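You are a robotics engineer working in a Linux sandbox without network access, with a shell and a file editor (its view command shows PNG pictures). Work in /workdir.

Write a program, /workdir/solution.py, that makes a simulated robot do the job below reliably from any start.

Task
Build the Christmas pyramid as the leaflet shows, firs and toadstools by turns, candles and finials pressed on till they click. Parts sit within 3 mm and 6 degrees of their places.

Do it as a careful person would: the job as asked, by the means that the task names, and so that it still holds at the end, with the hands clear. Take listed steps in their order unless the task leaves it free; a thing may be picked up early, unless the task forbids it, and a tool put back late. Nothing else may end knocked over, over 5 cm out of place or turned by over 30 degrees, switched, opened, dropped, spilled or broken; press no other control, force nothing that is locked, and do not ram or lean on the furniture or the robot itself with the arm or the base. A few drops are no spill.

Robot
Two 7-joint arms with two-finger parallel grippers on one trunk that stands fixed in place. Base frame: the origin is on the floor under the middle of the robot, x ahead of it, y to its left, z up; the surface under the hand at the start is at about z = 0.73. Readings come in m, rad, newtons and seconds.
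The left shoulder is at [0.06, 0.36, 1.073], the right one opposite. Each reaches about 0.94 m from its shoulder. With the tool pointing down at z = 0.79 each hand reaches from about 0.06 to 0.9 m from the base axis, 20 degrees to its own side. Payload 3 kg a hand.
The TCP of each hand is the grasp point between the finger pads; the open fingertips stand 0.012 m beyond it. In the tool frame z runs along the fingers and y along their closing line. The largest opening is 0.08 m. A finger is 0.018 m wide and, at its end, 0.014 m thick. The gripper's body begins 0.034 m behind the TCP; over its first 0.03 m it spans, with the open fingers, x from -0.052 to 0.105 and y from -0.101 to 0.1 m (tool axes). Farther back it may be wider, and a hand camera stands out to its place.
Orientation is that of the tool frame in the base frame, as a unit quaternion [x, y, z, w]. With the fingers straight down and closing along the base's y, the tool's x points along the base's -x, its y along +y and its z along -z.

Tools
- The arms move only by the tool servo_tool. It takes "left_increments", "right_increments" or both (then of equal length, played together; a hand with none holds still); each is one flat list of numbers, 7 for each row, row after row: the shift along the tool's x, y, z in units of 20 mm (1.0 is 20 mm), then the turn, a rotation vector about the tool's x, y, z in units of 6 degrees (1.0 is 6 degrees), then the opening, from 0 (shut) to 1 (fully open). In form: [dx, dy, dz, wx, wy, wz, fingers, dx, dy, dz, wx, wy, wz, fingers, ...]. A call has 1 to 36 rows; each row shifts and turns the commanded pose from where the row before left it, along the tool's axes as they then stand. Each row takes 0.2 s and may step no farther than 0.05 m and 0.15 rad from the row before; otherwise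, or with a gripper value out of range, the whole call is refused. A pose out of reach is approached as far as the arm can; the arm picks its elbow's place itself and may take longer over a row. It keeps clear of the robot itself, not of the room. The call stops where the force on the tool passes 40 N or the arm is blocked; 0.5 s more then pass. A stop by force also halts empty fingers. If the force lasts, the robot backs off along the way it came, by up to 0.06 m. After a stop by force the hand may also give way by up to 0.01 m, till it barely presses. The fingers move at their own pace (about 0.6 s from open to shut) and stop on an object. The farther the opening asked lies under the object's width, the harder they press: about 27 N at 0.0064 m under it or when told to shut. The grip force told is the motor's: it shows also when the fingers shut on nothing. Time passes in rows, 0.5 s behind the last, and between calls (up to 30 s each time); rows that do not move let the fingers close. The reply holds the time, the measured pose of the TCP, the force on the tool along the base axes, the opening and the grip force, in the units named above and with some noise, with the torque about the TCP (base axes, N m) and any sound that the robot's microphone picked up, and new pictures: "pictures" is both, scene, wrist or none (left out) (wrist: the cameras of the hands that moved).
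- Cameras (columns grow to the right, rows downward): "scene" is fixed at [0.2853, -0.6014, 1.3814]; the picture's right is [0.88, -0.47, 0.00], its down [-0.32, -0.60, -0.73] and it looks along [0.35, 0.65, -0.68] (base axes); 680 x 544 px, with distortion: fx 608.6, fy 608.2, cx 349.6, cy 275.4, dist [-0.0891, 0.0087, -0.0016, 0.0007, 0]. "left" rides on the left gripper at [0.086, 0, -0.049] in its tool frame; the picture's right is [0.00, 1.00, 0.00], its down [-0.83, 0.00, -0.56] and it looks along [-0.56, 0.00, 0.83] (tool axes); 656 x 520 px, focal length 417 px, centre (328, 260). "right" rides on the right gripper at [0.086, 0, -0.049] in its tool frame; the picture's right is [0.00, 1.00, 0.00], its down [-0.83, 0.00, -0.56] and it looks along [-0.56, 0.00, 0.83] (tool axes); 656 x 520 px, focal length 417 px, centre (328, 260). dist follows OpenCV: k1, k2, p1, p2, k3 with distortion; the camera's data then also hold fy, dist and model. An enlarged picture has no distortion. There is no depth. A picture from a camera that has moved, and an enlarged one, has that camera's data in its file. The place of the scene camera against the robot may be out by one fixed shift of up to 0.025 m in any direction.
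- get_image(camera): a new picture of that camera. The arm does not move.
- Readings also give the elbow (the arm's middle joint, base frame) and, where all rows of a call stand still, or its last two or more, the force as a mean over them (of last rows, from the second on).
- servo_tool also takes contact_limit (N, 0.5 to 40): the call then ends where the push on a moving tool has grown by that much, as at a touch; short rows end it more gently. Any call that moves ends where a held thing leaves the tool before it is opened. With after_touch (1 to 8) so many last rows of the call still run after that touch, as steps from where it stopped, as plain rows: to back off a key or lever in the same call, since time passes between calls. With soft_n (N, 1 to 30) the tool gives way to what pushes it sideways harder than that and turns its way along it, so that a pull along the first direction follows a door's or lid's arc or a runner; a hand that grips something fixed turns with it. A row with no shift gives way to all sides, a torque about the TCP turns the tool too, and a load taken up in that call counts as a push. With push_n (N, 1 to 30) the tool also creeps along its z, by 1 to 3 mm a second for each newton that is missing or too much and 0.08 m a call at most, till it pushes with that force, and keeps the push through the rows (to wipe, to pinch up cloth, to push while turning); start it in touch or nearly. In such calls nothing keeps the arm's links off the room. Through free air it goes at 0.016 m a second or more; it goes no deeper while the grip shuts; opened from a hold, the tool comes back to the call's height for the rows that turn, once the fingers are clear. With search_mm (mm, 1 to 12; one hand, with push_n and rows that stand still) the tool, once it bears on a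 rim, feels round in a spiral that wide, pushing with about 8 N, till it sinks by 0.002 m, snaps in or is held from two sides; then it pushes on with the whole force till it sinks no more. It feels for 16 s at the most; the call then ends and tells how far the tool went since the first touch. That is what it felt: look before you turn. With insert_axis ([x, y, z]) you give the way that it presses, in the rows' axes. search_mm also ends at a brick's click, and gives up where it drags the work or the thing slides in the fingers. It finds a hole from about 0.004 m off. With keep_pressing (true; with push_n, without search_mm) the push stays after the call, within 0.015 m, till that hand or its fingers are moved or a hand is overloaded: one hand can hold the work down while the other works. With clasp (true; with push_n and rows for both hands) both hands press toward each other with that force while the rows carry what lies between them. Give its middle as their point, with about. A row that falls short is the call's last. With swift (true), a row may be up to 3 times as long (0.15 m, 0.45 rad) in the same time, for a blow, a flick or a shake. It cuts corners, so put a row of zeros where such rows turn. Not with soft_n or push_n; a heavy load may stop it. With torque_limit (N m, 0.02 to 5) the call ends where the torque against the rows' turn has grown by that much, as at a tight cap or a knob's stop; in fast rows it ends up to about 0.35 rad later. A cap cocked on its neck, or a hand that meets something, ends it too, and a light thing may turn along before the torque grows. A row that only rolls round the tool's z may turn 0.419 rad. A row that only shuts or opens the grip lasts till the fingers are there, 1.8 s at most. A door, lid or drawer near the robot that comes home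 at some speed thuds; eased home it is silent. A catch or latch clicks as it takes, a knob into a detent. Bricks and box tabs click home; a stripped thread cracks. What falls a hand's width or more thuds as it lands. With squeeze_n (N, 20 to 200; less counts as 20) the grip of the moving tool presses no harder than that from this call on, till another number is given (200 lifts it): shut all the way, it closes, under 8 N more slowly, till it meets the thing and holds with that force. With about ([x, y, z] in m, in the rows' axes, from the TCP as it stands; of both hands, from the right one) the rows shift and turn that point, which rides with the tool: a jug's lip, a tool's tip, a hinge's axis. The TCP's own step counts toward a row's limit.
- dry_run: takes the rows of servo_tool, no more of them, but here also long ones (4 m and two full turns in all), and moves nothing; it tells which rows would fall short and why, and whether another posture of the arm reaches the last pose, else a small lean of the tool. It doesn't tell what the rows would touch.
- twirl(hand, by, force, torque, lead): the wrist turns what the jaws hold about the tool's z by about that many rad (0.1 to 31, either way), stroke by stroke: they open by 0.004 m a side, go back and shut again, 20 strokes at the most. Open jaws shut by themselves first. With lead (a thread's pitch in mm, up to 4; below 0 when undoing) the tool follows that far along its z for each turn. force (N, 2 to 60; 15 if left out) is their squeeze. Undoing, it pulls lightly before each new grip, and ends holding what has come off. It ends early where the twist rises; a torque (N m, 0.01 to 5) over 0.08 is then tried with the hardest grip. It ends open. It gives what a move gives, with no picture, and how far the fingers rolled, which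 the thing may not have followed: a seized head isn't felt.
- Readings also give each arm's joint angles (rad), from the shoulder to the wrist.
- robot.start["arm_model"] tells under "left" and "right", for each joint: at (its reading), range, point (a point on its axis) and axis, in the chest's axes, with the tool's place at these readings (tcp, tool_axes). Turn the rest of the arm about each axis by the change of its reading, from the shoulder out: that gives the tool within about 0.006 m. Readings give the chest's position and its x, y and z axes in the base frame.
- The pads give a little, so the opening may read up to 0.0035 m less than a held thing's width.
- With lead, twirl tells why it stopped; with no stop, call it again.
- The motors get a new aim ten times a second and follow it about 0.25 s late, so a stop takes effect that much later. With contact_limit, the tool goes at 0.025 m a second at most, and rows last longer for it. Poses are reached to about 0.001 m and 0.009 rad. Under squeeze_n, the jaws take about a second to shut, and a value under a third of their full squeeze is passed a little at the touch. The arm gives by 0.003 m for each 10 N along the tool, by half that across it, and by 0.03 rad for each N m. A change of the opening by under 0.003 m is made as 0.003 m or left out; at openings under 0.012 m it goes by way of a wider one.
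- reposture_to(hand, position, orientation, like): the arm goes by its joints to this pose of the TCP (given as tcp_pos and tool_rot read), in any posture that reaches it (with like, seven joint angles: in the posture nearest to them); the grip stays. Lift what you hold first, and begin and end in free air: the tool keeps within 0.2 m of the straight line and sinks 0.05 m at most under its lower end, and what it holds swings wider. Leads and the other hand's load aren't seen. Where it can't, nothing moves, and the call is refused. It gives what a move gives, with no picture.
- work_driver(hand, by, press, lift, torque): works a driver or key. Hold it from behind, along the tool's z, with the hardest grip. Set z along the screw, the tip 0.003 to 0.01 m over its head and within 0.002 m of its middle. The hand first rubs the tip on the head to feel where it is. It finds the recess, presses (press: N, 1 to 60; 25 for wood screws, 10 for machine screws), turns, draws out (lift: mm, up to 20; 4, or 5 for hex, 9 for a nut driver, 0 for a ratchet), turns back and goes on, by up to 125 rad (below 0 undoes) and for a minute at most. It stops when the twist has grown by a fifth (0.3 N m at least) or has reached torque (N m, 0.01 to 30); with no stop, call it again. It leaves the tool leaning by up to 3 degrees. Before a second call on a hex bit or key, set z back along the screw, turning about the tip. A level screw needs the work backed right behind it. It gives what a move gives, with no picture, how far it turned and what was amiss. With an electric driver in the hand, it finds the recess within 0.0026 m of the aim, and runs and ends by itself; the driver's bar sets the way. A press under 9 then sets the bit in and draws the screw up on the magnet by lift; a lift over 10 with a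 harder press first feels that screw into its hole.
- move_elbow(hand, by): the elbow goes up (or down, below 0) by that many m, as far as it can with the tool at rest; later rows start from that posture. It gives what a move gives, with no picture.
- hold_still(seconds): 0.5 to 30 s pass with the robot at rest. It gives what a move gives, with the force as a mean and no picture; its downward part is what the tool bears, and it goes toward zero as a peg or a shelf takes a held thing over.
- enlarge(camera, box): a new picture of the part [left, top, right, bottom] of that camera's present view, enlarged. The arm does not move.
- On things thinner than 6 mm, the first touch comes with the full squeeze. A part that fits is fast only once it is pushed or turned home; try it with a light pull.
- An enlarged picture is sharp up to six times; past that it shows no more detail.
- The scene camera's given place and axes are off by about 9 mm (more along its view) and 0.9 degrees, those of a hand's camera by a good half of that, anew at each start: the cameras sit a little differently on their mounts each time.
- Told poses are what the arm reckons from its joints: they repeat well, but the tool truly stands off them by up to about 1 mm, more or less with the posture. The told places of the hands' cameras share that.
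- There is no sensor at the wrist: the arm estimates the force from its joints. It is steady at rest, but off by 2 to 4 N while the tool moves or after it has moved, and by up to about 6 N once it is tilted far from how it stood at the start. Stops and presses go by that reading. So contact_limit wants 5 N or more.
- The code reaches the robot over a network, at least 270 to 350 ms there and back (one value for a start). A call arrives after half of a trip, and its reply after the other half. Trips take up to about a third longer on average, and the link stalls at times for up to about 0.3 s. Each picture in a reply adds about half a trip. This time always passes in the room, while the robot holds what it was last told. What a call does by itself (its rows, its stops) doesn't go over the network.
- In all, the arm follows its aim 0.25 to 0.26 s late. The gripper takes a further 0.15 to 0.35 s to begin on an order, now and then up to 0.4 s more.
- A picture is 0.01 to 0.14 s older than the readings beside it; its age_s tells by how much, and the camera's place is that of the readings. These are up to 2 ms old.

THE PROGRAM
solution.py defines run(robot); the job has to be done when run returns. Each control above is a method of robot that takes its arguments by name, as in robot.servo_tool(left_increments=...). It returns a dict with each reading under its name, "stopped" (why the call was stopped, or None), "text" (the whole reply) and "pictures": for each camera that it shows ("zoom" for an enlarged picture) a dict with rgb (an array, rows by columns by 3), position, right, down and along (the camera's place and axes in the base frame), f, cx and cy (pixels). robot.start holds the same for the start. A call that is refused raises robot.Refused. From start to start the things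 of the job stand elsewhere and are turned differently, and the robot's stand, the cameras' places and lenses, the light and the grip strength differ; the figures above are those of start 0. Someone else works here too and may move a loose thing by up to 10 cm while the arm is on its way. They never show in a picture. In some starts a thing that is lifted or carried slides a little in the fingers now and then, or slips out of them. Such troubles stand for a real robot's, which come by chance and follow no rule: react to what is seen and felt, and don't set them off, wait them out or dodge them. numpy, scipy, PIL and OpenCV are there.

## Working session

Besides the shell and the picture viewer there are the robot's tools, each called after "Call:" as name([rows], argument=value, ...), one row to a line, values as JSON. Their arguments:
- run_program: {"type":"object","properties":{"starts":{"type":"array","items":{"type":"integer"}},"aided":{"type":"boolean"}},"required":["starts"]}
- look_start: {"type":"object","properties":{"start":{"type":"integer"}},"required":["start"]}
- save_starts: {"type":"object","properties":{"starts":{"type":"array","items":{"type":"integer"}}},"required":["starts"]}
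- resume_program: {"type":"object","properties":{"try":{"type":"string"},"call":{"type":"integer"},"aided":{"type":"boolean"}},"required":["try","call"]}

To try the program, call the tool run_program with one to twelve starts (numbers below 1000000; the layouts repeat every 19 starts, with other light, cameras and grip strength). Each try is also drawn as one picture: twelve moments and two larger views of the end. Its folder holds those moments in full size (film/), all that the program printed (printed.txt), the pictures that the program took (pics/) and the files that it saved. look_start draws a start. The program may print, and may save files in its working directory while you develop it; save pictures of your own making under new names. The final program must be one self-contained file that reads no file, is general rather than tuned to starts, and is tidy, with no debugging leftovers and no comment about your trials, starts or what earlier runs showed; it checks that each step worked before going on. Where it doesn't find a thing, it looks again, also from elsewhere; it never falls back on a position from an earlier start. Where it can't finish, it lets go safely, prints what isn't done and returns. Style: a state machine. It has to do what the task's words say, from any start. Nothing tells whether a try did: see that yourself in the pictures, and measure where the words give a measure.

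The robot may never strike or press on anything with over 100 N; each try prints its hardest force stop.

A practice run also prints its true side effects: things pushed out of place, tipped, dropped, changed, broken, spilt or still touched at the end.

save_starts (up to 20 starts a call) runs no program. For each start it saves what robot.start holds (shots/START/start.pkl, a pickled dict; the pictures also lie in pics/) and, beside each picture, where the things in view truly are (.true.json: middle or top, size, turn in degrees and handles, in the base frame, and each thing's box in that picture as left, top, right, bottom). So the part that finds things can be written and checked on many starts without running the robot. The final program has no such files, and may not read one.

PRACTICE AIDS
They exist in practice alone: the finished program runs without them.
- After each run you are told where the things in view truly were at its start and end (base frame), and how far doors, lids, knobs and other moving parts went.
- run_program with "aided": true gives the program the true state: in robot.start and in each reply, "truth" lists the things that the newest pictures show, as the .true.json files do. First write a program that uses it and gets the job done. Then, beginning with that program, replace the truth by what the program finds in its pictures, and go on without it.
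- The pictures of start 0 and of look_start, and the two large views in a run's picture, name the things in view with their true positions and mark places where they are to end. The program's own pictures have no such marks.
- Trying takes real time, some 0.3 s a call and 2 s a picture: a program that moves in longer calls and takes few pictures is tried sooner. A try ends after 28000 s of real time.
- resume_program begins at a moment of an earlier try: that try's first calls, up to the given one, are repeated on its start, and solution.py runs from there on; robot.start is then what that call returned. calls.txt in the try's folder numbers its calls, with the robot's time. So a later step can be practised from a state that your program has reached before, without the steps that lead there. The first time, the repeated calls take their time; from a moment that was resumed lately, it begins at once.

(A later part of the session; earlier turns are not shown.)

```bash
cd /workdir && cat src/d_find.py
```

```text
# ------------------------------------------------------------------ finding things

class Thing(Body):
    """A part at a pose. Once it is built in, slot is its place on the pyramid, and fast tells that it is pressed home.

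    failures counts how often each grasp of it went wrong; bumps are where the fingers met something beside it.
    """

    def __init__(self, kind, at, shape=None):
        super().__init__(shape or kind.shape, at)
        self.kind, self.slot, self.score, self.fast = kind, None, 0.0, not kind.clicks
        self.failures, self.bumps = collections.Counter(), []

    @property
    def heart(self):
        return apply(self.pose, self.kind.heart)

    @property
    def balls(self):
        return carried(self.pose, self.kind.balls)

    @property
    def upright(self):
        return self.pose[2, 2] > math.cos(12 * DEG)

    def exposure(self, view, others):
        """The share of its side toward the camera that the view shows."""
        points, normals = apply(self.pose, self.kind.skin[:200, :3]), self.kind.skin[:200, 3:6] @ self.pose[:3, :3].T
        points = points[np.sum(normals * (view.eye - points), 1) > 0]
        return np.mean(unhidden(points, view.eye, others + view.screens) & view.inside(view.project(points)))


class Ground:
    """The table as a grid: where it is, where the boards lie on it, and how high it is everywhere."""

    CELL, CORNER, CELLS = 2.5 * MM, np.array([0.3, -0.8]), (360, 700)
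    BOARD_SIZE, RAIL_HEIGHT = np.array([0.27, 0.24, BOARD_TOP - TABLE_TOP]), 14 * MM

    def __init__(self, views):
        self.points = np.dstack([*(np.mgrid[:self.CELLS[0], :self.CELLS[1]] * self.CELL + self.CORNER[:, None, None]),
                                 np.full(self.CELLS, TABLE_TOP)])
        green = cv2.morphologyEx(np.uint8(self.looks(views, 0, [])[..., TABLE] > 0.45), cv2.MORPH_OPEN, np.ones((4, 4)))
        _, labels, stats, _ = cv2.connectedComponentsWithStats(green)
        cells = np.argwhere(green & (stats[labels, cv2.CC_STAT_AREA] * self.CELL ** 2 > 30e-4))
        if not len(cells):
            raise Trouble("the table is not in view")
        self.table, self.boards = np.zeros((2, *self.CELLS), np.uint8)
        cv2.fillConvexPoly(self.table, cv2.convexHull(cells[:, ::-1].astype(np.int32)), 1)
        looks = self.looks(views, self.BOARD_SIZE[2], [])
        for _ in range(2):
            self.add_board(np.where(self.boards, -1, looks[..., BOARD] - looks[..., TABLE] - 0.5 * (self.table == 0)))
        self.points[..., 2] += self.boards * self.BOARD_SIZE[2]
        self.ceiling = cv2.dilate(self.points[..., 2].copy(), np.ones((3, 3)))
        self.inland = cv2.distanceTransform(self.table, cv2.DIST_L2, 5) * self.CELL
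        self.offboard = cv2.distanceTransform(1 - self.boards, cv2.DIST_L2, 5) * self.CELL

    def looks(self, views, lift, bodies):
        """For each cell, how likely each colour is there, as a mean of the views that show it."""
        votes, seen = np.zeros((*self.CELLS, 8), np.float32), np.zeros((*self.CELLS, 1), np.float32)
        for view in views:
            pixels = view.project(self.points + UP * lift).astype(np.float32)
            shown = cv2.remap(view.uncovered(bodies), pixels, None, cv2.INTER_NEAREST)[..., None]
            votes += shown * cv2.remap(view.colours, pixels, None, cv2.INTER_NEAREST)
            seen += shown
        return votes / np.maximum(seen, 1)

    def add_board(self, blue):
        size, best = tuple(np.round(self.BOARD_SIZE[1::-1] / self.CELL).astype(int)), (0.2, None)
        for angle in np.arange(-20, 20.1, 1.0):
            turning = cv2.getRotationMatrix2D((self.CELLS[1] / 2, self.CELLS[0] / 2), angle, 1)
            means = cv2.blur(cv2.warpAffine(blue.astype(np.float32), turning, self.CELLS[::-1]), size)
            _, score, _, place = cv2.minMaxLoc(means)
            if score > best[0]:
                corners = cv2.boxPoints((tuple(np.subtract(place, 0.5)), tuple(map(float, np.subtract(size, 1))), 0))
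                best = score, cv2.transform(corners[None], cv2.invertAffineTransform(turning))
        if best[1] is not None:
            cv2.fillConvexPoly(self.boards, np.round(best[1] * 16).astype(np.int32), 1, shift=4)

    def add_rails(self, views, things):
        """Raises the ceiling over the wooden rests that are fixed to the boards."""
        wood = np.uint8(self.looks(views, 8 * MM, things)[..., WOOD] > 0.6) & self.boards
        wood = cv2.dilate(cv2.morphologyEx(wood, cv2.MORPH_OPEN, np.ones((3, 3))), np.ones((3, 3)))
        self.ceiling[wood > 0] = BOARD_TOP + self.RAIL_HEIGHT

    def spots(self, pitch, near=None, within=0.0):
        """Points on the table and the boards at about that pitch; all of them, or those near a point."""
        step = max(1, round(pitch / self.CELL))
        points = self.points[::step, ::step][self.table[::step, ::step] > 0]
        return points if near is None else points[norm(points[:, :2] - near[:2]) < within]

    def flat(self, points):
        """How far each point is from the nearest step or edge."""
        steps = cv2.morphologyEx(np.float32(self.ceiling), cv2.MORPH_GRADIENT, np.ones((3, 3))) > MM
        return self.read(cv2.distanceTransform(self.table & ~steps, cv2.DIST_L2, 5), points) * self.CELL

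    def read(self, grid, points):
        cells = np.clip(np.round((points[..., :2] - self.CORNER) / self.CELL), 0, np.array(self.CELLS) - 1).astype(int)
        return grid[cells[..., 0], cells[..., 1]]

    def gap(self, sets):
        """For each set of balls, its least gap to the table or a board."""
        return np.min(sets[..., 2] - sets[..., 3] - self.read(self.ceiling, sets), -1)


def resting(kind, tilt, lift=0.0, roll=0.0):
    """The pose in which the kind rests on a level at height 0, tilted toward x, with its heart over the origin."""
    tilted = pose(rot=turn((roll, tilt, 0)))
    heart = apply(tilted, kind.heart)
    return shifted(tilted, (-heart[0], -heart[1], lift - apply(tilted, kind.shape.corners)[:, 2].min()))


def spun(angles, poses=np.eye(4), at=np.zeros(3)):
    """The poses turned about the upright through the origin by each of the angles, then shifted."""
    out = np.tile(np.eye(4), np.shape(angles) + (1, 1))
    out[..., 0, 0] = out[..., 1, 1] = np.cos(angles)
    out[..., 1, 0], out[..., 0, 1] = np.sin(angles), -np.sin(angles)
    out[..., :3, 3] = at
    return out @ poses


def lookalikes(thing):
    """The things round the same heart that colours do not tell from the given one, the likeliest first."""
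    kind, rots = thing.kind, [thing.pose[:3, :3]]
    if kind is BEAM:
        rots += [rots[0] @ turn((roll * DEG, 0, 0)) for roll in (32, -32, 90)]
    if kind is FINIAL:
        rots += [np.eye(3)] + [turn(UP * k * 30 * DEG) @ turn((0, (90, 104)[k % 2] * DEG, 0)) for k in range(12)]
    potted = kind.potted and thing.upright and abs(thing.pose[2, 3] - BOARD_TOP) < 6 * MM
    return ([Thing(kind, thing.pose, kind.potted)] if potted else []) + [
        Thing(kind, pose(thing.heart, rot) @ pose(-kind.heart)) for rot in rots]


class Search:
    """Looks for things of one kind in some views: colours suggest poses, and edges confirm them."""

    def __init__(self, kind, views, known):
        self.kind, self.views, self.known = kind, views, list(known)
        self.rng = np.random.default_rng(0)
        self.pitch = max(3 * MM, kind.size / 16)
        screens = [thing for thing in known if thing.kind not in (FOOT, TURNTABLE) or thing.kind.mark == kind.mark]
        self.masks = [view.uncovered(screens) for view in views]

    def votes(self, poses, count):
        """How far the views agree with the kind's colours at each pose, and how much of it they show."""
        skin = self.kind.skin[:count]
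        points = skin[:, :3] @ np.swapaxes(poses[:, :3, :3], 1, 2) + poses[:, None, :3, 3]
        normals = skin[:, 3:6] @ np.swapaxes(poses[:, :3, :3], 1, 2)
        agreed, shown = np.zeros((2, len(poses)))
        for view, mask in zip(self.views, self.masks):
            near = np.flatnonzero(view.inside(view.project(poses[:, :3, 3]), -60 - 2000 * self.kind.size))
            facing = np.sum(normals[near] * (view.eye - points[near]), 2) > 0
            weights = view.lookup(mask, points[near]) * facing / np.maximum(facing.sum(1, keepdims=True), 1)
            odds = np.maximum(view.lookup(view.colours, points[near], skin[:, 6].astype(int)),
                              view.lookup(view.colours, points[near], self.kind.mark) / 2)
            agreed[near] += np.sum(weights * odds, 1)
            shown[near] += weights.sum(1)
        return agreed, shown

    def evidence(self, poses, count):
        agreed, shown = self.votes(poses, count)
        return (agreed - 0.5 * shown) / np.sqrt(shown + 0.5)

    def in_the_open(self, hearts):
        """Whether it is mostly the table, a board or a known thing that shows round each of the points."""
        ring, balance = hearts[:, None] + Shape.ring(1, 0.5) * (self.kind.size + 8 * MM), 0
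        for view in self.views:
            bare = view.lookup(view.colours, ring, TABLE) + view.lookup(view.colours, ring, BOARD)
            balance += 0.55 * view.inside(view.project(ring)) - view.lookup(view.uncovered(self.known), ring) * (1 - bare)
        return balance.sum(1) > 0

    def guesses(self, spots, rests):
        """Poses at the spots of the ground, for each way that the kind can rest, the likeliest first."""
        kind, found = self.kind, []
        marks = [cv2.dilate(view.colours[..., kind.mark] * mask, np.ones((5, 5), np.uint8))
                 for view, mask in zip(self.views, self.masks)]
        for tilt, lift in rests:
            rest = resting(kind, tilt, lift)
            hearts = spots + apply(rest, kind.heart)
            votes = sum(view.lookup(mark, hearts) - 0.45 * view.lookup(mask, hearts)
                        for view, mark, mask in zip(self.views, marks, self.masks))
            best = np.argsort(-votes)[:np.sum(votes > 0.2)]
            if kind.mark == RED:
                best = best[self.in_the_open(hearts[best])]
            span = 2 * math.pi if tilt else kind.period
            angles = np.arange(-span / 2, span / 2, min(0.3, 2.5 * self.pitch / kind.size)) if span else np.zeros(1)
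            at = spots[best[:1200 if tilt else 2500]]
            found.append(spun(np.tile(angles, len(at)), rest, np.repeat(at, len(angles), 0)))
        poses = np.vstack(found)
        for count, keep in ((12, 4000), (70, 1500)):
            poses = poses[np.argsort(-self.evidence(poses, count))[:keep]]
        return poses

    def sharpen(self, start):
        """Shifts and turns a pose to where the colours agree best."""
        for spread in (1, 0.6, 0.35):
            heart = apply(start, self.kind.heart)
            steps = self.rng.normal(size=(120, 4)) * spread * self.pitch * (1, 1, 0.1, 2.5 / self.kind.size)
            best = steps[np.argsort(-self.evidence(spun(steps[:, 3], shifted(start, -heart), heart + steps[:, :3]),
                                                   160))[:12]].mean(0)
            start = spun(best[3], shifted(start, -heart), heart + best[:3])
        return start

    def confirm(self, guess, rough=False, leaning=4):
        """A copy of the guessed thing that is fitted to the edges, with a score from 0 to 1."""
        kind, thing = self.kind, Thing(self.kind, guess.pose, guess.shape)
        shown = [np.mean(view.lookup(mask, thing.balls[:, :3])) / norm(view.eye - thing.heart)
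                 for view, mask in zip(self.views, self.masks)]
        views = [self.views[k] for k in np.argsort(shown)[:-5:-1] if shown[k] > 0.3 * max(shown)]
        leaning *= {FOOT: 0.08, LEAFLET: 0.25, FINIAL: 0.5, BEAM: 2.5}.get(kind, 1)

        def fit(item, reach):
            plays = [([item], Play(pose(item.heart), (4, 4, 3 if len(views) > 1 else 1), (leaning, leaning, 10)))]
            plays += [([view], Play(view.tool, 0.5, 0)) for view in views[1:]]
            done = Fit([(item, view) for view in views], plays, self.known, reach)
            for view in views[1:]:
                view.pose = done.first[view]
            return done.quality(item)

        if not views:
            return thing
        if kind in (FOOT, TURNTABLE) and rough:
            steps = np.mgrid[-8:9, -8:9, :1].reshape(3, -1).T * kind.size / 35
            poses = shifted(np.tile(thing.pose, (len(steps), 1, 1)), steps)
            thing.pose = poses[np.argmax(edge_scores(thing, views, poses, self.known, blur=2.5))]
            fit(thing, self.pitch)
            turned = [thing.pose @ spin(angle) for angle in np.arange(0, kind.period, 6 * DEG)]
            thing.pose = max(turned, key=lambda at: edge_scores(Body(kind.shape, at), views[:2], at[None], blur=2)[0])
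        trials = lookalikes(thing) if rough else [thing]
        for trial in trials:
            fit(trial, 1.5 * self.pitch)
            trial.score = fit(trial, 1.5 * MM)
            if kind is FINIAL and min(abs(angle_between(UP, trial.pose[:3, 2]) - tilt) for tilt, _ in kind.rests) > 8 * DEG:
                trial.score *= 0.85
            if trial.score > (0.75 if trial.shape is kind.potted else 0.9):
                break
        thing = max(trials, key=lambda item: item.score)
        agreed, shown = self.votes(thing.pose[None], 200)
        thing.score *= min(1.0, (agreed[0] / 0.7 + 0.05 * (not rough)) / (shown[0] + 0.05))
        return thing

    def best(self, spots, rests, least=0.55, unlikely=lambda point: False):
        """The best confirmed thing that stands clear of the known ones, or None. At unlikely points it has to fit well."""
        poses, found = self.guesses(spots, rests), []
        hearts = poses[:, :3, :3] @ self.kind.heart + poses[:, :3, 3]
        ways = poses[:, :3, 0 if self.kind in (BEAM, LEAFLET) else 2]
        fresh = self.evidence(poses, 70) > 0
        while fresh.any() and len(found) < 8:
            k = np.argmax(fresh)
            alike = np.abs(ways @ ways[k]) if self.kind is BEAM else ways @ ways[k] + 2 * (self.kind is FINIAL)
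            fresh &= (norm(hearts - hearts[k]) > 3.5 * self.pitch) | (alike < 0.85)
            thing = self.confirm(Thing(self.kind, self.sharpen(poses[k])), rough=True)
            if (any(ball_gap(thing.balls[None], other.balls)[0] < -14 * MM for other in self.known)
                    or thing.score < 0.73 and unlikely(thing.heart)):
                thing.score = 0.0
            found.append(thing)
            if thing.score > max(0.7, 0.88 - 0.04 * len(found)):
                break
        best = max(found, key=lambda item: item.score, default=None)
        return best if best and best.score > least else None


def refit(thing, view, others, poses, play):
    """Fits a thing that is most likely at its pose, but may be at one of the other poses; gives the quality."""
    if thing.kind.period:
        poses = np.vstack([poses, thing.pose @ spun(np.arange(-45, 46, 3) * DEG)])
    scores = edge_scores(thing, [view], poses, others, blur=2)
< truncated lines 269-286 >
...DEG), rows[:, :3] * MM
    return poses


def refit_held(thing, view, others):
    """Fits a thing that may have slid, swung or rolled between the fingers; gives the quality."""
    swings = nudged(np.mgrid[-12:13:2, :1, -12:13:2, :1, -20:21:4, :1])
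    rolls = nudged(np.mgrid[-4:5:2, :1, -4:5:2, -7:8:7, -8:9:4, -7:8:7])
    slides, quality = nudged(np.mgrid[:1, :1, -46:47:2, :1, :1, :1]), 0
    for lean in (0.7, 2, 2):
        grasp = inverse(view.tool) @ thing.pose
        poses = view.tool @ np.vstack([swings @ grasp, rolls @ grasp, grasp @ slides])
        before, quality = quality, refit(thing, view, others, poses, Play(view.tool, (1.2, 0.4, 1.2), (lean, 3, lean)))
        if quality > 0.75 or quality < before + 0.02:
            break
    return quality


class Slot:
    """A place for a part: a point, in mm, of the part that holds it."""

    def __init__(self, holder, point, number=0):
        self.holder, self.point, self.number = holder, np.multiply(point, MM), number

    @property
    def pose(self):
        return pose(apply(self.holder.pose, self.point)) @ spin(yaw_of(self.holder.pose))


class Scene:
    """What stands on the table. built lists the parts of the pyramid so far, the foot first.

    ghosts are points at which a part was looked for in vain, and sway is how far the rod's tip stands off the upright.
    """

    KINDS = FOOT, LEAFLET, TURNTABLE, VANE, BEAM, PILLAR, TOADSTOOL, CANDLE, FIR, FINIAL

    def __init__(self, ground):
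        self.ground, self.things, self.built, self.rings, self.ghosts = ground, [], [], [], []
        self.sway = np.zeros(3)

    def loose(self, kind):
        return [thing for thing in self.things if thing.kind is kind and thing not in self.built]

    def placed(self, *kinds):
        return [thing for thing in self.built if thing.kind in kinds]

    def others(self, thing):
        return [other for other in self.things if other is not thing]

    def balls(self, without=None):
        return np.vstack([np.zeros((0, 4))] + [thing.balls for thing in self.others(without) + self.rings])

    def riders(self, thing):
        """A built part with all that it carries."""
        return [thing] + [rider for other in self.built[1:] if other.slot.holder is thing for rider in self.riders(other)]

    def move(self, thing, motion):
        for rider in self.riders(thing):
            rider.pose = motion @ rider.pose

    def twist(self, angle):
        turntable = self.placed(TURNTABLE)[0]
        self.move(turntable, turntable.pose @ spin(angle) @ inverse(turntable.pose))

    def forget(self, thing):
        lost = self.riders(thing)
        self.things, self.built = ([other for other in group if other not in lost] for group in (self.things, self.built))

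    def missing(self):
        return [kind for kind in self.KINDS if sum(thing.kind is kind for thing in self.things) < kind.count]

    def slots(self, kind):
        """The free places for that kind. Firs and toadstools take the turntable's seats by turns."""
        holder, points = PLACES.get(kind, (None, ()))
        slots = [Slot(thing, point, number) for thing in self.placed(holder) for number, point in enumerate(points)]
        for thing in self.placed(FIR, TOADSTOOL) if kind in (FIR, TOADSTOOL) else ():
            slots = [slot for slot in slots if (slot.number - thing.slot.number) % 2 == (thing.kind is not kind)]
        return [slot for slot in slots
                if all(norm(slot.pose[:3, 3] - thing.pose[:3, 3]) > 0.02 for thing in self.placed(kind))]

    def beam_target(self, over_rod):
        """Where the beam has to be, seen from above, to go over the rod's tip or over the tenons."""
        low, high = (apply(pillar.pose, UP * PILLAR_TOP * MM) for pillar in self.placed(PILLAR))
        middle = self.placed(TURNTABLE)[0].pose[:3, 3] + self.sway if over_rod else (low + high) / 2
        height = (low + high)[2] / 2 - (PILLAR_TOP - SHOULDER) * MM
        return pose((*middle[:2], height)) @ spin(math.atan2(high[1] - low[1], high[0] - low[0]))

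    def straighten(self):
        """Sets the built parts to their exact places on the foot."""
        self.built[0].pose = levelled(self.built[0].pose)
        for thing in self.built[1:]:
            thing.pose = pose(thing.slot.pose[:3, 3]) @ spin(yaw_of(thing.pose))

    def restore(self, poses):
        for thing, at in zip(self.built, poses):
            thing.pose = at

    def follow_lean(self, view):
        """Tips the turntable in its bearing to where the view shows it."""
        turntable = self.placed(TURNTABLE)[0]
        leans = turntable.pose @ nudged(np.mgrid[:1, :1, :1, -2.4:2.5:0.6, -2.4:2.5:0.6, :1])
        scores = edge_scores(turntable, [view], leans, self.things) - norm(leans[:, :2, 2])
        self.move(turntable, leans[np.argmax(scores)] @ inverse(turntable.pose))

    def fit_pyramid(self, view, reach, leaning=False):
        """Fits the built parts to the view; gives the quality and their poses."""
        self.straighten()
        lean = 0.2 if self.placed(BEAM) else 0.7
        if leaning:
            self.follow_lean(view)
        plays = [(self.riders(pillar), Play(pillar.pose, (0.2, 0.2, 0), (0.4, 0.4, 0))) for pillar in self.placed(PILLAR)]
        plays += [(self.riders(turntable), Play(turntable.pose, 0, (lean, lean, 5))) for turntable in self.placed(TURNTABLE)]
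        plays += [(self.built, Play(self.built[0].pose, (4, 4, 1), (0.15, 0.15, 3)))]
        fit = Fit([(thing, view) for thing in self.built], plays, self.things, reach)
        return fit.quality(*self.built), [thing.pose for thing in self.built]

    def seen_twist(self, view):
        """By how much the turntable has to be turned to agree clearly better with the view's edges."""
        turntable, angles = self.placed(TURNTABLE)[0], np.arange(-44, 45, 4) * DEG
        riders, scores = self.riders(turntable)[:5], []
        screens = [thing for thing in self.things if thing not in riders]
        for motion in turntable.pose @ spun(angles) @ inverse(turntable.pose):
            bodies = [Body(rider.shape, motion @ rider.pose) for rider in riders]
            scores.append(sum(edge_scores(body, [view], body.pose[None], screens + bodies, 1)[0] for body in bodies))
        return angles[np.argmax(scores)] * (max(scores) > scores[len(angles) // 2] + 0.02)

    def sight(self, view):
        """Fits the pyramid to the view; tells whether it stands about where it was thought to."""
        before = [thing.pose for thing in self.built]
        fits = [self.fit_pyramid(view, 4 * MM)]
        if fits[0][0] < 0.6:
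            fits.append(self.fit_pyramid(view, 9 * MM))
        wobbly = bool(self.placed(TURNTABLE)) and not self.placed(BEAM)
        if wobbly and fits[-1][0] < 0.88:
            fits.append(self.fit_pyramid(view, 4 * MM, True))
        self.restore(max(fits, key=lambda fit: fit[0])[1])
        if self.placed(TURNTABLE) and (len(self.placed(FIR, TOADSTOOL)) < 2 or max(fit[0] for fit in fits) < 0.8):
            angle = self.seen_twist(view)
            if angle:
                self.twist(angle)
                fits.append(self.fit_pyramid(view, 4 * MM, wobbly))
        quality, poses = max(fits, key=lambda fit: fit[0])
        self.restore(poses if quality > 0.45 else before)
        if wobbly and quality > 0.7:
            self.note_sway(view)
        return quality > 0.45

    def note_sway(self, view):
        """Keeps track of the rod's tip while it shows, since the beam will hide it from the hand that carries the beam."""
        turntable = self.placed(TURNTABLE)[0]
        tip = apply(turntable.pose, UP * ROD_TOP * MM)
        if view.inside(view.project(tip)) and unhidden(tip[None], view.eye, self.others(turntable) + view.screens)[0]:
            self.sway += ((tip - turntable.pose[:3, 3]) * (1, 1, 0) - self.sway) / 2

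    def settle(self, thing):
        """Puts a thing that stands nearly as it can rest exactly so."""
        floor = self.ground.read(self.ground.points[..., 2], thing.pose[:3, 3])
        for tilt, lift in thing.kind.rests:
            if not tilt and thing.pose[2, 2] > math.cos(8 * DEG) and abs(thing.pose[2, 3] - floor - lift) < 4 * MM:
                middle = apply(thing.pose, thing.kind.middle)
                thing.pose = pose((*middle[:2], floor + lift)) @ spin(yaw_of(thing.pose))

    def brinking(self):
        """The finials that lie so near the edge of a board that a jolt would roll them off it."""
        def on_board(thing, step):
            return self.ground.read(self.ground.boards, thing.heart + unit(np.cross(UP, thing.pose[:3, 2])) * step)

        return [thing for thing in self.loose(FINIAL) if not thing.upright and on_board(thing, 0)
                and not (on_board(thing, 11 * MM) and on_board(thing, -11 * MM))]

    def spots(self, search, near=None, within=0.0):
        """Points on which the searched kind may lie: on the ground, on the foot and the turntable, and in its places."""
        spots = [self.ground.spots(search.pitch)] + [slot.pose[None, :3, 3] for slot in self.slots(search.kind)]
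        for thing in self.placed(FOOT, TURNTABLE):
            radius, top = (0.092, FOOT_TOP) if thing.kind is FOOT else (0.054, DISC_TOP)
            spots.append(self.ground.spots(search.pitch, thing.pose[:3, 3], radius))
            spots[-1][:, 2] = thing.pose[2, 3] + top * MM
        spots = np.vstack(spots)
        return spots if near is None else spots[norm(spots[:, :2] - near[:2]) < within]

    def unlikely(self, point):
        """Whether a part was looked for there in vain before, or the point is far from the boards and the foot."""
        feet = [thing.heart for thing in self.things if thing.kind is FOOT]
        far = feet and norm(point - feet[0]) > 0.25 and self.ground.read(self.ground.offboard, point) > 0.11
        return far or any(norm(point - ghost) < 0.02 for ghost in self.ghosts)

    def adopt(self, thing, found):
        """Takes over what has been seen of a loose thing, and of the ring in which it stands."""
        thing.pose, thing.shape = found.pose, found.shape
        if thing.shape is thing.kind.potted:
            self.rings = [ring for ring in self.rings if norm(ring.pose[:3, 3] - thing.pose[:3, 3]) > 0.02]
            self.rings.append(Thing(RING, levelled(thing.pose, BOARD_TOP)))

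    def close_look(self, thing, view):
        """Finds a loose thing and the rings beside it anew in a view from near by; tells whether it shows there."""
        search = Search(thing.kind, [view], self.others(thing))
        found = search.confirm(thing, leaning=0.5 if thing.pose[2, 2] > math.cos(1.5 * DEG) else 4)
        rivals = [search.confirm(thing, rough=True)] if found.score < 0.7 or thing.kind is FINIAL else []
        if max(rival.score for rival in rivals + [found]) < 0.55:
            rivals.append(search.best(self.spots(search, thing.heart, 0.13), thing.kind.rests, 0.65))
        for rival in filter(None, rivals):
            if rival.score > found.score + 0.08:
                found = rival
        if found.score < 0.45:
            return False
        self.adopt(thing, found)
        for ring in self.rings:
            if norm(ring.heart - thing.heart) < 0.06 and thing.shape is not thing.kind.potted:
                Fit([(ring, view)], [([ring], Play(ring.pose, (2, 2, 0), 0))], self.things)
        return True

    def follow_twist(self, views):
        """Turns the turntable to where the views show its figures."""
        figures, angles = self.placed(FIR, TOADSTOOL), np.arange(-180, 180, 3) * DEG
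        if figures:
            axis, known = figures[0].slot.holder.pose, [thing for thing in self.things if thing not in figures]
            odds = sum(Search(figure.kind, views, known).evidence(axis @ spun(angles) @ inverse(axis) @ figure.pose, 70)
                       for figure in figures)
            best = np.argmax(odds - 0.15 * np.minimum(np.abs(angles), 0.7))
            if odds[best] > 0:
                self.twist(angles[best])

    def revise(self, thing, views, known):
        """Checks a thing against the views, if they show it. A pyramid that has been shifted is followed."""
        search = Search(thing.kind, views, [other for other in known if other is not thing])
        agreed, shown = np.ravel(search.votes(thing.pose[None], 200))
        if thing.kind is LEAFLET or shown < 0.9:
            return
        found = search.confirm(thing)
        if thing in self.built[:1]:
            if found.score < 0.5:
                search = Search(FOOT, views, [other for other in known if other not in self.built])
                found = search.best(self.ground.spots(search.pitch, thing.heart, 0.15), FOOT.rests, 0.3) or found
            if found.score > 0.3:
                self.move(thing, matched(thing.pose, found.pose, False) @ inverse(thing.pose))
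                self.straighten()
        elif thing.slot:
            off = found.heart - thing.heart
            if thing.kind in (FIR, TOADSTOOL):
                round_about = unit(np.cross(UP, thing.heart - thing.slot.holder.heart))
                off -= round_about * (off @ round_about)
            gone = found.score < 0.35 and agreed < 0.4 * shown or found.score > 0.7 and norm(off) > 7 * MM
            if gone and max(thing.exposure(view, search.known) for view in views) > 0.55:
                self.forget(thing)
        elif found.score < 0.6:
            self.forget(thing)
        else:
            self.settle(found)
            self.adopt(thing, found)

    def take_stock(self, views, held=None, leaning=False):
        """Brings the things up to date with the views: drops those that are gone and looks for those missing."""
        for thing in dict.fromkeys(self.built + self.things):
            if thing in self.others(held):
                self.revise(thing, views, self.others(held))
            if thing in self.built[:1]:
                self.follow_twist(views)
        for kind in self.KINDS:
            while kind in self.missing():
                search = Search(kind, views, self.others(held))
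                leans = [(tilt * DEG, 0) for tilt in (20, 40, 60, 75, 120, 180) if leaning and kind.plug]
                found = search.best(self.spots(search), kind.rests + leans, unlikely=self.unlikely)
                if not found:
                    break
                self.settle(found)
                self.adopt(found, found)
                self.things.append(found)

    def seated(self, kind):
        """A loose thing of that kind that sits in a free place, with that place; or None."""
        for thing, slot in itertools.product(self.loose(kind), self.slots(kind)):
            distance, angle = apart(thing.pose, matched(thing.pose, slot.pose, kind.turned))
            if distance < (6 if kind.clicks else 3) * MM and angle < (9 if kind.clicks else 5) * DEG:
                return thing, slot
        return None

    def build_in(self, thing, slot):
        thing.slot = slot
        self.built.append(thing)
```

```bash
cd /workdir && cat src/b_parts.py src/g_hand.py; cat dev/lib.py; cat dev/lg.sh
```

```text
# ------------------------------------------------------------------ the parts, in mm

FOOT_TOP, SOCKET_CIRCLE, SOCKET_FLOOR, CUP_CIRCLE, CUP_FLOOR = 24, 72, 25, 76, 26
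DISC_TOP, SEAT_CIRCLE, VANE_SEAT, ROD_TOP = 28, 35, 161.5, 178
SHOULDER, PILLAR_TOP, BEAM_HEIGHT = 123, 147, 12
QUARTERS = [heading(math.pi / 4 + k * math.pi / 2) for k in range(4)]


def foot_shape():
    shape = Shape().lathe([(0, 0), (95, 0, BROWN), (96, 15), (92.7, 24), (0, 24)], faint=(2,))
    shape.lathe([(8, 24), (8, 44), (5.2, 44), (3.2, 41.5), (3.2, 24), (0, 24)])
    for side in (-1, 1):
        shape.lathe([(12, 24), (12, 38), (6.4, 38), (5.3, 36.8), (5.3, 24), (0, 24)],
                    (side * SOCKET_CIRCLE, 0), faint=(3,))
    for way in QUARTERS:
        shape.lathe([(14, 24), (16, 26), (10.5, 26), (10.5, 39), (8.7, 39), (7.3, 37), (7.3, 26), (0, 26)],
                    way * CUP_CIRCLE, faint=(2, 5))
    return shape


def turntable_shape():
    shape = Shape().lathe([(0, 0), (1.7, 0), (3, 1.5), (3, 22), (53, 22), (54, 23, WOOD), (54, 28), (8, 28),
                           (8, 100), (5, 106, PLAIN), (3, 106), (3, 176.5), (0.7, 178), (0, 178)])
    for way in QUARTERS:
        shape.lathe([(13.5, 28), (13.5, 34), (11.6, 34), (10.4, 32.8), (10.4, 28)], way * SEAT_CIRCLE, faint=(3,))
    return shape


def beam_shape():
    shape = Shape().prism([(-86, -13), (86, -13), (86, 13), (-86, 13)], 0, 12, BROWN)
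    for x, r in ((-SOCKET_CIRCLE, 5.25), (0, 4.35), (SOCKET_CIRCLE, 5.25)):
        shape.lathe([(r + 1, 12), (r, 12), (r, 0)], (x, 0))
    return shape


def vane_shape():
    shape = Shape().lathe([(0, 0), (14, 0), (14, 24), (10, 24, RED), (10, 44), (5, 49), (0, 49)])
    for k in range(8):
        frame = spin(k * math.pi / 4) @ pose(UP * 14.2 * MM, turn((25 * DEG, 0, 0)))
        shape.prism([(12, -4.1), (80, -19), (84.2, 0), (80, 19), (12, 4.1)], -0.6, 1, WOOD, frame)
    return shape


def leaflet_shape():
    """The leaning sheet. It is known by its lower end and by the table in front of that."""
    frame = pose(rot=turn((0, 30.5 * DEG, 0)) @ np.array([[0, 0, -1], [-1, 0, 0], [0, 1, 0]]))
    shape = Shape().prism([(-210, 0), (210, 0), (210, 297), (-210, 297)], -1, 0, PLAIN, frame)
    sheet = np.mgrid[-200:201:20, 10:60:16, :1].reshape(3, -1).T * MM
    shape.add_skin(apply(frame, sheet), frame[:3, 2], WHITE)
    shape.add_skin(np.mgrid[-30:-9:20, -200:201:20, :1].reshape(3, -1).T * MM, UP, TABLE)
    return shape


def ring_profile(bore, base=0):
    return [(0, base), (11.8, base, WOOD), (11.8, base + 14), (bore + 0.8, base + 14), (bore, base + 13.2), (bore, base)]


def stack(*rows, at=(0, 0)):
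    """Balls along an upright line; each row gives a radius and the first and last height of its middles."""
    return [(at[0], at[1], z, r) for r, z0, z1 in rows for z in np.linspace(z0, z1, 1 + math.ceil((z1 - z0) / r))]


def disc(radius, z, r):
    """Balls that fill a level disc."""
    rings = np.arange(radius - r, 0, -2 * r)
    return [(*(way[:2] * ring), z, r) for ring in rings for way in Shape.ring(ring, 1.5 * r)]


class Kind:
    """A kind of part: its looks, the balls that stand for it in clearance checks, how it can lie and be held.

    rests are the tilts (degrees) at which it can rest, each with its lift (mm) off the ground.
    grips are heights on its axis with its width there, the best first. plug is how deep it goes in.
    period is the range of its headings that differ, and mark the colour by which it is first spotted.
    bore is that of the ring on a board in which it may stand; potted is its shape together with that ring.
    """

    def __init__(self, name, count, shape, mark, balls, rests, grips=(), plug=0, period=None, clicks=False, bore=0):
        self.name, self.count, self.shape, self.mark, self.clicks = name, count, shape, mark, clicks
        self.potted = copy.deepcopy(shape).lathe(ring_profile(bore, -rests[0][1]), faint=(4,)) if bore else None
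        self.skin = np.random.default_rng(0).permutation(shape.skin)
        self.heart = self.skin[self.skin[:, 6] == mark, :3].mean(0)
        self.balls = np.array(balls, float) * MM
        self.rests = [(tilt * DEG, lift * MM) for tilt, lift in rests]
        self.grips = [(height * MM, width * MM) for height, width in grips]
        self.plug = plug * MM
        self.period, self.turned = period and period * DEG, period != 180
        self.middle, self.size = shape.ball


FOOT = Kind("foot", 1, foot_shape(), BROWN,
            disc(97, 13, 12) + stack((9, 28, 36))
            + [ball for way in QUARTERS for ball in stack((13, 27, 29), at=way * CUP_CIRCLE)]
            + [ball for side in (-1, 1) for ball in stack((13, 28, 28), at=(side * SOCKET_CIRCLE, 0))],
            [(0, 0)], [(35, 16)], period=180)
TURNTABLE = Kind("turntable", 1, turntable_shape(), WOOD,
                 disc(55, 27.5, 6.5) + stack((3.5, 3, 20), (8.5, 34, 99), (3.5, 108, 175)),
                 [(0, 0), (23, 0), (108.8, 0)], [(154, 6), (88, 16), (64, 16)], plug=20, period=90)
FIR = Kind("fir", 2, Shape().lathe([(0, 0, WOOD), (9, 0), (10, 1), (10, 15, GREEN), (12.4, 15), (6.9, 28), (10.5, 28),
                                    (5, 40), (8, 40), (0.8, 56), (0, 56)]), GREEN,
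           stack((10.5, 8, 8), (12.5, 16, 16), (10.5, 29, 29), (8, 41, 41), (4, 52, 52)),
           [(0, 0), (98.5, 0)], [(21, 24.8)], plug=6)
TOADSTOOL = Kind("toadstool", 2, Shape().lathe([(0, 0, WHITE), (9, 0), (10, 1), (10, 9), (7, 24, RED), (13.4, 24),
                                                (13.4, 30), (10.5, 38), (3.7, 43), (0, 43)], faint=(3, 6, 7)), RED,
                 stack((10.5, 8, 8), (13.7, 27, 30)), [(0, 0), (82, 0)], [(27, 26.8)], plug=6)
PILLAR = Kind("pillar", 2, Shape().lathe([(0, 0, WOOD), (3.5, 0), (5, 1.5), (5, 13), (9.5, 13), (9.5, 27), (7.5, 30),
                                          (9.8, 35), (7.5, 40), (9, 53), (9.3, 68), (9, 83), (7.5, 96), (9.8, 101),
                                          (7.5, 106), (9.5, 109), (9.5, 123), (5, 123), (5, 145), (3, 147), (0, 147)]),
              WOOD, stack((5.5, 5, 5), (10.5, 18, 117), (5.5, 128, 143)),
              [(0, 1), (90, 0)], [(117, 19), (68, 18.6)], plug=13, bore=5.8)
CANDLE = Kind("candle", 4, Shape().lathe([(0, 0, RED), (5.8, 0), (7, 1.5), (7, 62), (1.5, 70), (0, 70)]), RED,
              stack((7.5, 6, 62), (3, 71, 71)), [(0, 0), (90, 0)], [(53, 14), (38, 14)], plug=13, clicks=True, bore=7.8)
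BEAM = Kind("beam", 1, beam_shape(), BROWN,
            [(x, y, z, 4) for x in np.linspace(-82.5, 82.5, 30) for y in (-9.5, 0, 9.5) for z in (3.7, 8.3)],
            [(0, 8), (0, 0)], [(6, 26)], plug=54, period=180)
FINIAL = Kind("finial", 2, Shape().lathe([(0, 12), (5, 12), (5, 1.3), (6.3, 0, RED), (9.5, 0), (9.5, 13), (8, 19),
                                          (2.5, 23), (0, 23)], faint=(1, 2)), RED,
              stack((10, 7, 13)), [(0, 0), (90, 0), (104, 0)], [(13.5, 19), (15.5, 19)], plug=12, clicks=True)
VANE = Kind("vane wheel", 1, vane_shape(), RED,
            stack((15, 10, 12), (10.5, 30, 40)) + disc(54, 14, 6) + disc(86, 14, 9)[:70],
            [(0, 10), (0, 0)], [(36, 20)], plug=17, period=45)
RING = Kind("ring", 6, Shape().lathe(ring_profile(7.8)[:3] + [(0, 14)]), WOOD,
            [(*way[:2] * 9, 11, 3) for way in Shape.ring(9, 3.5)], [(0, 0)])
LEAFLET = Kind("leaflet", 1, leaflet_shape(), WHITE,
               [(0.508 * s + 13, y, 0.862 * s - 8, 20) for s in np.linspace(8, 292, 15)
                for y in np.linspace(-204, 204, 20)],
               [(0, 5.5)], period=80)

# For each kind, the part that holds it and the points of that part at which it sits.
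PLACES = {TURNTABLE: (FOOT, [UP * FOOT_TOP]),
          FIR: (TURNTABLE, [way * SEAT_CIRCLE + UP * DISC_TOP for way in QUARTERS]),
          TOADSTOOL: (TURNTABLE, [way * SEAT_CIRCLE + UP * DISC_TOP for way in QUARTERS]),
          PILLAR: (FOOT, [(side * SOCKET_CIRCLE, 0, SOCKET_FLOOR) for side in (-1, 1)]),
          CANDLE: (FOOT, [way * CUP_CIRCLE + UP * CUP_FLOOR for way in QUARTERS]),
          BEAM: (FOOT, [UP * (SOCKET_FLOOR + SHOULDER)]),
          FINIAL: (PILLAR, [UP * (SHOULDER + BEAM_HEIGHT)]),
          VANE: (TURNTABLE, [UP * VANE_SEAT])}


# ------------------------------------------------------------------ driving a hand

class Trouble(Exception):
    """A step did not work out; the message says what was seen or felt."""


class Hand:
    """One arm with its gripper and camera.

    load is the thing that it holds, and grasp its pose in the tool. trust tells after how many more
    troubles the load is set down to be taken afresh.
    """

    def __init__(self, robot, name):
        self.robot, self.name = robot, name
        self.side = 1 if name == "left" else -1
        self.chain = Chain(robot.start, name)
        self.mount, self.cast, self.bias, self.offset = np.eye(4), None, np.zeros(3), np.zeros(3)
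        self.load, self.grasp, self.width, self.trust, self.clicked = None, None, 0.0, 0, False
        self.read(robot.start)
        self.jaws = self.opening

    def read(self, reply, aim=None):
        """Takes in a reply. Poses are kept as the camera's data have them, which differ from the TCP's by offset."""
        key = self.name + "_"
        told = pose(reply[key + "tcp_pos"], Rotation.from_quat(reply[key + "tool_rot"]).as_matrix())
        self.joints, self.opening = np.array(reply[key + "joint angles"]), reply[key + "opening"]
        self.force, self.stopped = np.array(reply[key + "force"]), reply.get("stopped")
        self.clicked |= bool(re.search("heard:.*(snap|click)", reply["text"]))
        picture = (reply.get("pictures") or {}).get(self.name)
        self.view = picture and self.develop(picture, self.opening)
        lag = np.eye(4) if aim is None or self.stopped else inverse(shifted(told, self.offset)) @ aim
        if self.view:
            self.offset = self.view.tool[:3, 3] - told[:3, 3]
        self.tool = shifted(told, self.offset)
        distance, angle = apart(np.eye(4), lag)
        self.aim = blend(self.tool, self.tool @ lag, 1 / max(1, distance / (2 * MM), angle / (0.7 * DEG)))

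    @property
    def holding(self):
        return self.opening > 0.45 * self.width

    def look(self):
        """A picture with the hand at rest."""
        if not self.view:
            self.glide((self.aim, MM), picture=True)
        return self.view

    def glance(self):
        """A quick picture of what lies beyond the hand and its load."""
        view = self.develop(self.robot.get_image(camera=self.name)["pictures"][self.name], self.opening)
        if self.load:
            view.screens.append(Body(self.load.shape, view.tool @ self.grasp))
        return view

    def develop(self, picture, opening):
        return View(picture, opening, self.mount, self.cast, self.bias)

    def glide(self, *legs, picture=False, **options):
        """Moves the tool along straight legs, each given as its end and the length of its rows."""
        poses = [self.aim]
        for end, pace in legs:
            distance, angle = apart(poses[-1], end)
            count = max(1, math.ceil(max(distance / pace, angle / min(0.12, pace * 10)) - 0.01))
            poses += [blend(poses[-1], end, (k + 1) / count) for k in range(count)]
        steps = [inverse(a) @ b for a, b in zip(poses, poses[1:])]
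        rows = [[*(step[:3, 3] / 0.02), *(rotvec(step[:3, :3]) / (6 * DEG)), min(1.0, self.jaws / 0.08)] for step in steps]
        for first in range(0, len(rows), 36):
            last = min(first + 36, len(rows))
            options[self.name + "_increments"] = np.ravel(rows[first:last]).tolist()
            options["pictures"] = "wrist" if picture and last == len(rows) else "none"
            self.read(self.robot.servo_tool(**options), poses[last])
            if self.stopped:
                break

    def feel(self, push):
        """Feels round on a rim till the load sinks in, and then pushes it straight down with that force."""
        rows = {self.name + "_increments": [0] * 6 + [self.jaws / 0.08]}
        self.read(self.robot.servo_tool(**rows, push_n=push, search_mm=3, insert_axis=(-self.aim[2, :3]).tolist(),
                                        pictures="none"))

    def set_jaws(self, opening, picture=False):
        self.jaws = opening
        self.glide((self.aim, MM), picture=picture)

    def swing(self, joints):
        """Moves straight from posture to posture."""
        tool = self.chain.forward(joints)[0][0]
        reply = self.robot.reposture_to(hand=self.name, position=tool[:3, 3].tolist(), like=joints.tolist(),
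                                        orientation=Rotation.from_matrix(tool[:3, :3]).as_quat().tolist())
        self.read(reply, shifted(tool, self.offset))

    def balls(self):
        """Balls round the arm and the hand, for the other arm to keep clear of."""
        hand = np.array([(0, y, -0.07, 0.07) for y in (-0.07, 0, 0.07)] + [(0, 0, 0, 0.07), (0.08, 0, -0.06, 0.04)])
        return np.vstack([self.chain.links(self.joints)[0], carried(self.tool, hand)])
import pickle,sys,time,glob,zlib,types
for _f in ('a_geom','b_parts','c_fit','d_find','e_arm','f_plan','g_hand','h_job'): exec(open(f'/workdir/src/{_f}.py').read())
np.set_printoptions(precision=1,suppress=True,linewidth=170)
def load(f): return pickle.load(open(f,'rb'))
KN={'pyramid foot':FOOT,'pyramid turntable':TURNTABLE,'little fir':FIR,'toadstool':TOADSTOOL,'cross beam':BEAM,'turned pillar':PILLAR,'vane wheel':VANE,'red finial':FINIAL,'pyramid candle':CANDLE}
def RV(run,n,mount=None,cast=None):
    d=load('/workdir/runs/%s/v%03d.pkl'%(run,n)); pic=dict(d['pic']); pic['rgb']=cv2.imdecode(pic['rgb'],1)
    v=View(pic,d['opening'],d['mount'] if mount is None else mount,d['cast'] if cast is None else cast,d.get('bias',np.zeros(3))); v.truth=d['truth']; v.n=n; v.call=d['call']; v.mount=d['mount']; return v
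def draw(view,bodies,others=(),sc=1,col=(0,255,255)):
    im=cv2.resize(view.rgb[:,:,::-1],None,fx=sc,fy=sc,interpolation=cv2.INTER_CUBIC).copy()
    for b in bodies:
        l,n,_=visible_edges(b,view,list(bodies)+list(others),most=500)
        for u in (view.project(apply(b.pose,l))+.5)*sc-.5:
            x,y=int(round(u[0])),int(round(u[1]))
            if 0<=x<im.shape[1] and 0<=y<im.shape[0]: im[y,x]=col
    return im
def tile(ims,cols,f='/workdir/view/a.png',sc=1):
    ims=[cv2.resize(i,None,fx=sc,fy=sc,interpolation=cv2.INTER_AREA) for i in ims]; ims+=[ims[0]*0]*(-len(ims)%cols)
    cv2.imwrite(f,np.vstack([np.hstack(ims[i:i+cols]) for i in range(0,len(ims),cols)]))
PAL=np.array([(0,0,0),(0,0,255),(0,255,0),(80,200,255),(20,70,140),(255,255,255),(200,90,60),(70,110,70)],np.float32)
def classes(v): return np.uint8(v.colours@PAL)
def scene_of(run,snapfile):
    S=load(glob.glob('/workdir/runs/%s/%s*.pkl'%(run,snapfile))[0]); sc=Scene(Ground.__new__(Ground)); sc.ground.__dict__=pickle.loads(zlib.decompress(load('/workdir/runs/%s/ground.pkl'%run)))
    K={k.name:k for k in Scene.KINDS}; sc.things=[Thing(K[n],p) for n,p,_,_ in S['things']]; sc.built=[sc.things[i] for i in S['built']]
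    for t,(_,_,_,sl) in zip(sc.things,S['things']): t.slot=sl and Slot(sc.things[sl[0]],sl[1]/MM,sl[2])
    for t,p in zip(sc.things,S.get('potted',())): t.shape=t.kind.potted if p else t.shape
    sc.rings=[Thing(RING,p) for p in S.get('rings',())]
    for t in sc.things: t.pose=pose(t.pose[:3,3],turn(rotvec(t.pose[:3,:3])))
    sc.ground.offboard=cv2.distanceTransform(1-sc.ground.boards,cv2.DIST_L2,5)*Ground.CELL
    return sc,S
def raw(run):
    if not run.startswith('00'): return [[load('runs/%s/v%03d.pkl'%(run,n)) for n in r] for r in(range(3,8),range(8,13))]
    return [[load(f'runs/{run}/{h}{k}.pkl') for k in range(5)] for h in HANDS]
def pic(d):
    p=dict(d['pic'])
    if np.ndim(p['rgb'])<3: p['rgb']=cv2.imdecode(p['rgb'],1)
    return p
def survey(run):
    import os
    R=raw(run); T=list({(t['name'],*t['centre']):t for h in R for d in h for t in d['truth'] if t['name'] in KN}.values()); tf=[t for t in T if 'foot' in t['name']][0]; cal=[]; f='/tmp/cal_%s.pkl'%run
    if os.path.exists(f): cal=load(f)
    else:
        for h in R:
            vs=[View(pic(d),d['opening']) for d in h[:2]]; b=Body(FOOT.shape,pose((*tf['centre'][:2],.73))@spin(tf['yaw']*DEG)); seat_by_fingers(vs); M,q=seat_by_foot(vs,b); cal.append((M,b.pose[:3,3],vs[0].cast))
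        pickle.dump(cal,open(f,'wb'))
    mid=np.mean([c[1] for c in cal],0)
    return [View(pic(d),d['opening'],M,c,mid-p) for h,(M,p,c) in zip(R,cal) for d in h],T
def crop(v,p,bodies=(),r=28,sc=5):
    u=v.project(np.array(p))
    if not v.inside(u,r): return None
    im=draw(v,list(bodies),sc=sc); x,y=(u*sc).astype(int); return im[y-r*sc:y+r*sc,x-r*sc:x+r*sc]
def ceil_overlay(im,v,g,sc=1):
    for lvl,col in((.735,(255,200,0)),(.745,(255,0,255))):
        m=np.uint8(g.ceiling>lvl); e=m-cv2.erode(m,np.ones((3,3))); P=g.points[e>0].copy(); P[:,2]=g.ceiling[e>0]
        for u in v.project(P)*sc:
            if np.abs(u).max()<5000: cv2.circle(im,(int(u[0]),int(u[1])),1,col,-1)
    return im
def hands_of(sc,S,start):
    H=[Hand(types.SimpleNamespace(start=load('/workdir/shots/%d/start.pkl'%(start%19))),h) for h in HANDS]
    for h,(j,m,c,g,l,w,jw) in zip(H,S['hands']):
        h.joints=j; h.tool=h.aim=h.chain.forward(j)[0][0]; h.grasp=g; h.load=None if l is None else sc.things[l]; h.opening=w if h.load else jw; h.trust=3
    return H,Planner(sc,H)
def terr(t,truth):
    c=apply(t.pose,t.kind.middle); tt=[x for x in truth if KN.get(x['name']) is t.kind]
    if not tt: return ''
    x=min(tt,key=lambda x:norm(c-x['centre'])); return 'err %s tilt %.0f/%d'%((c-x['centre'])*1e3,angle_between(UP,t.pose[:3,2])/DEG,x['tilt'])
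#!/bin/sh
grep -v "swing\|^CONVEY\|^LIFT\|^RECOVER\|^GRIP\|^LOWER\|^RELEASE\|^CHOOSE\|^INSERT\|lim None\|^    height" runs/$1/log.txt | cut -c1-190
```

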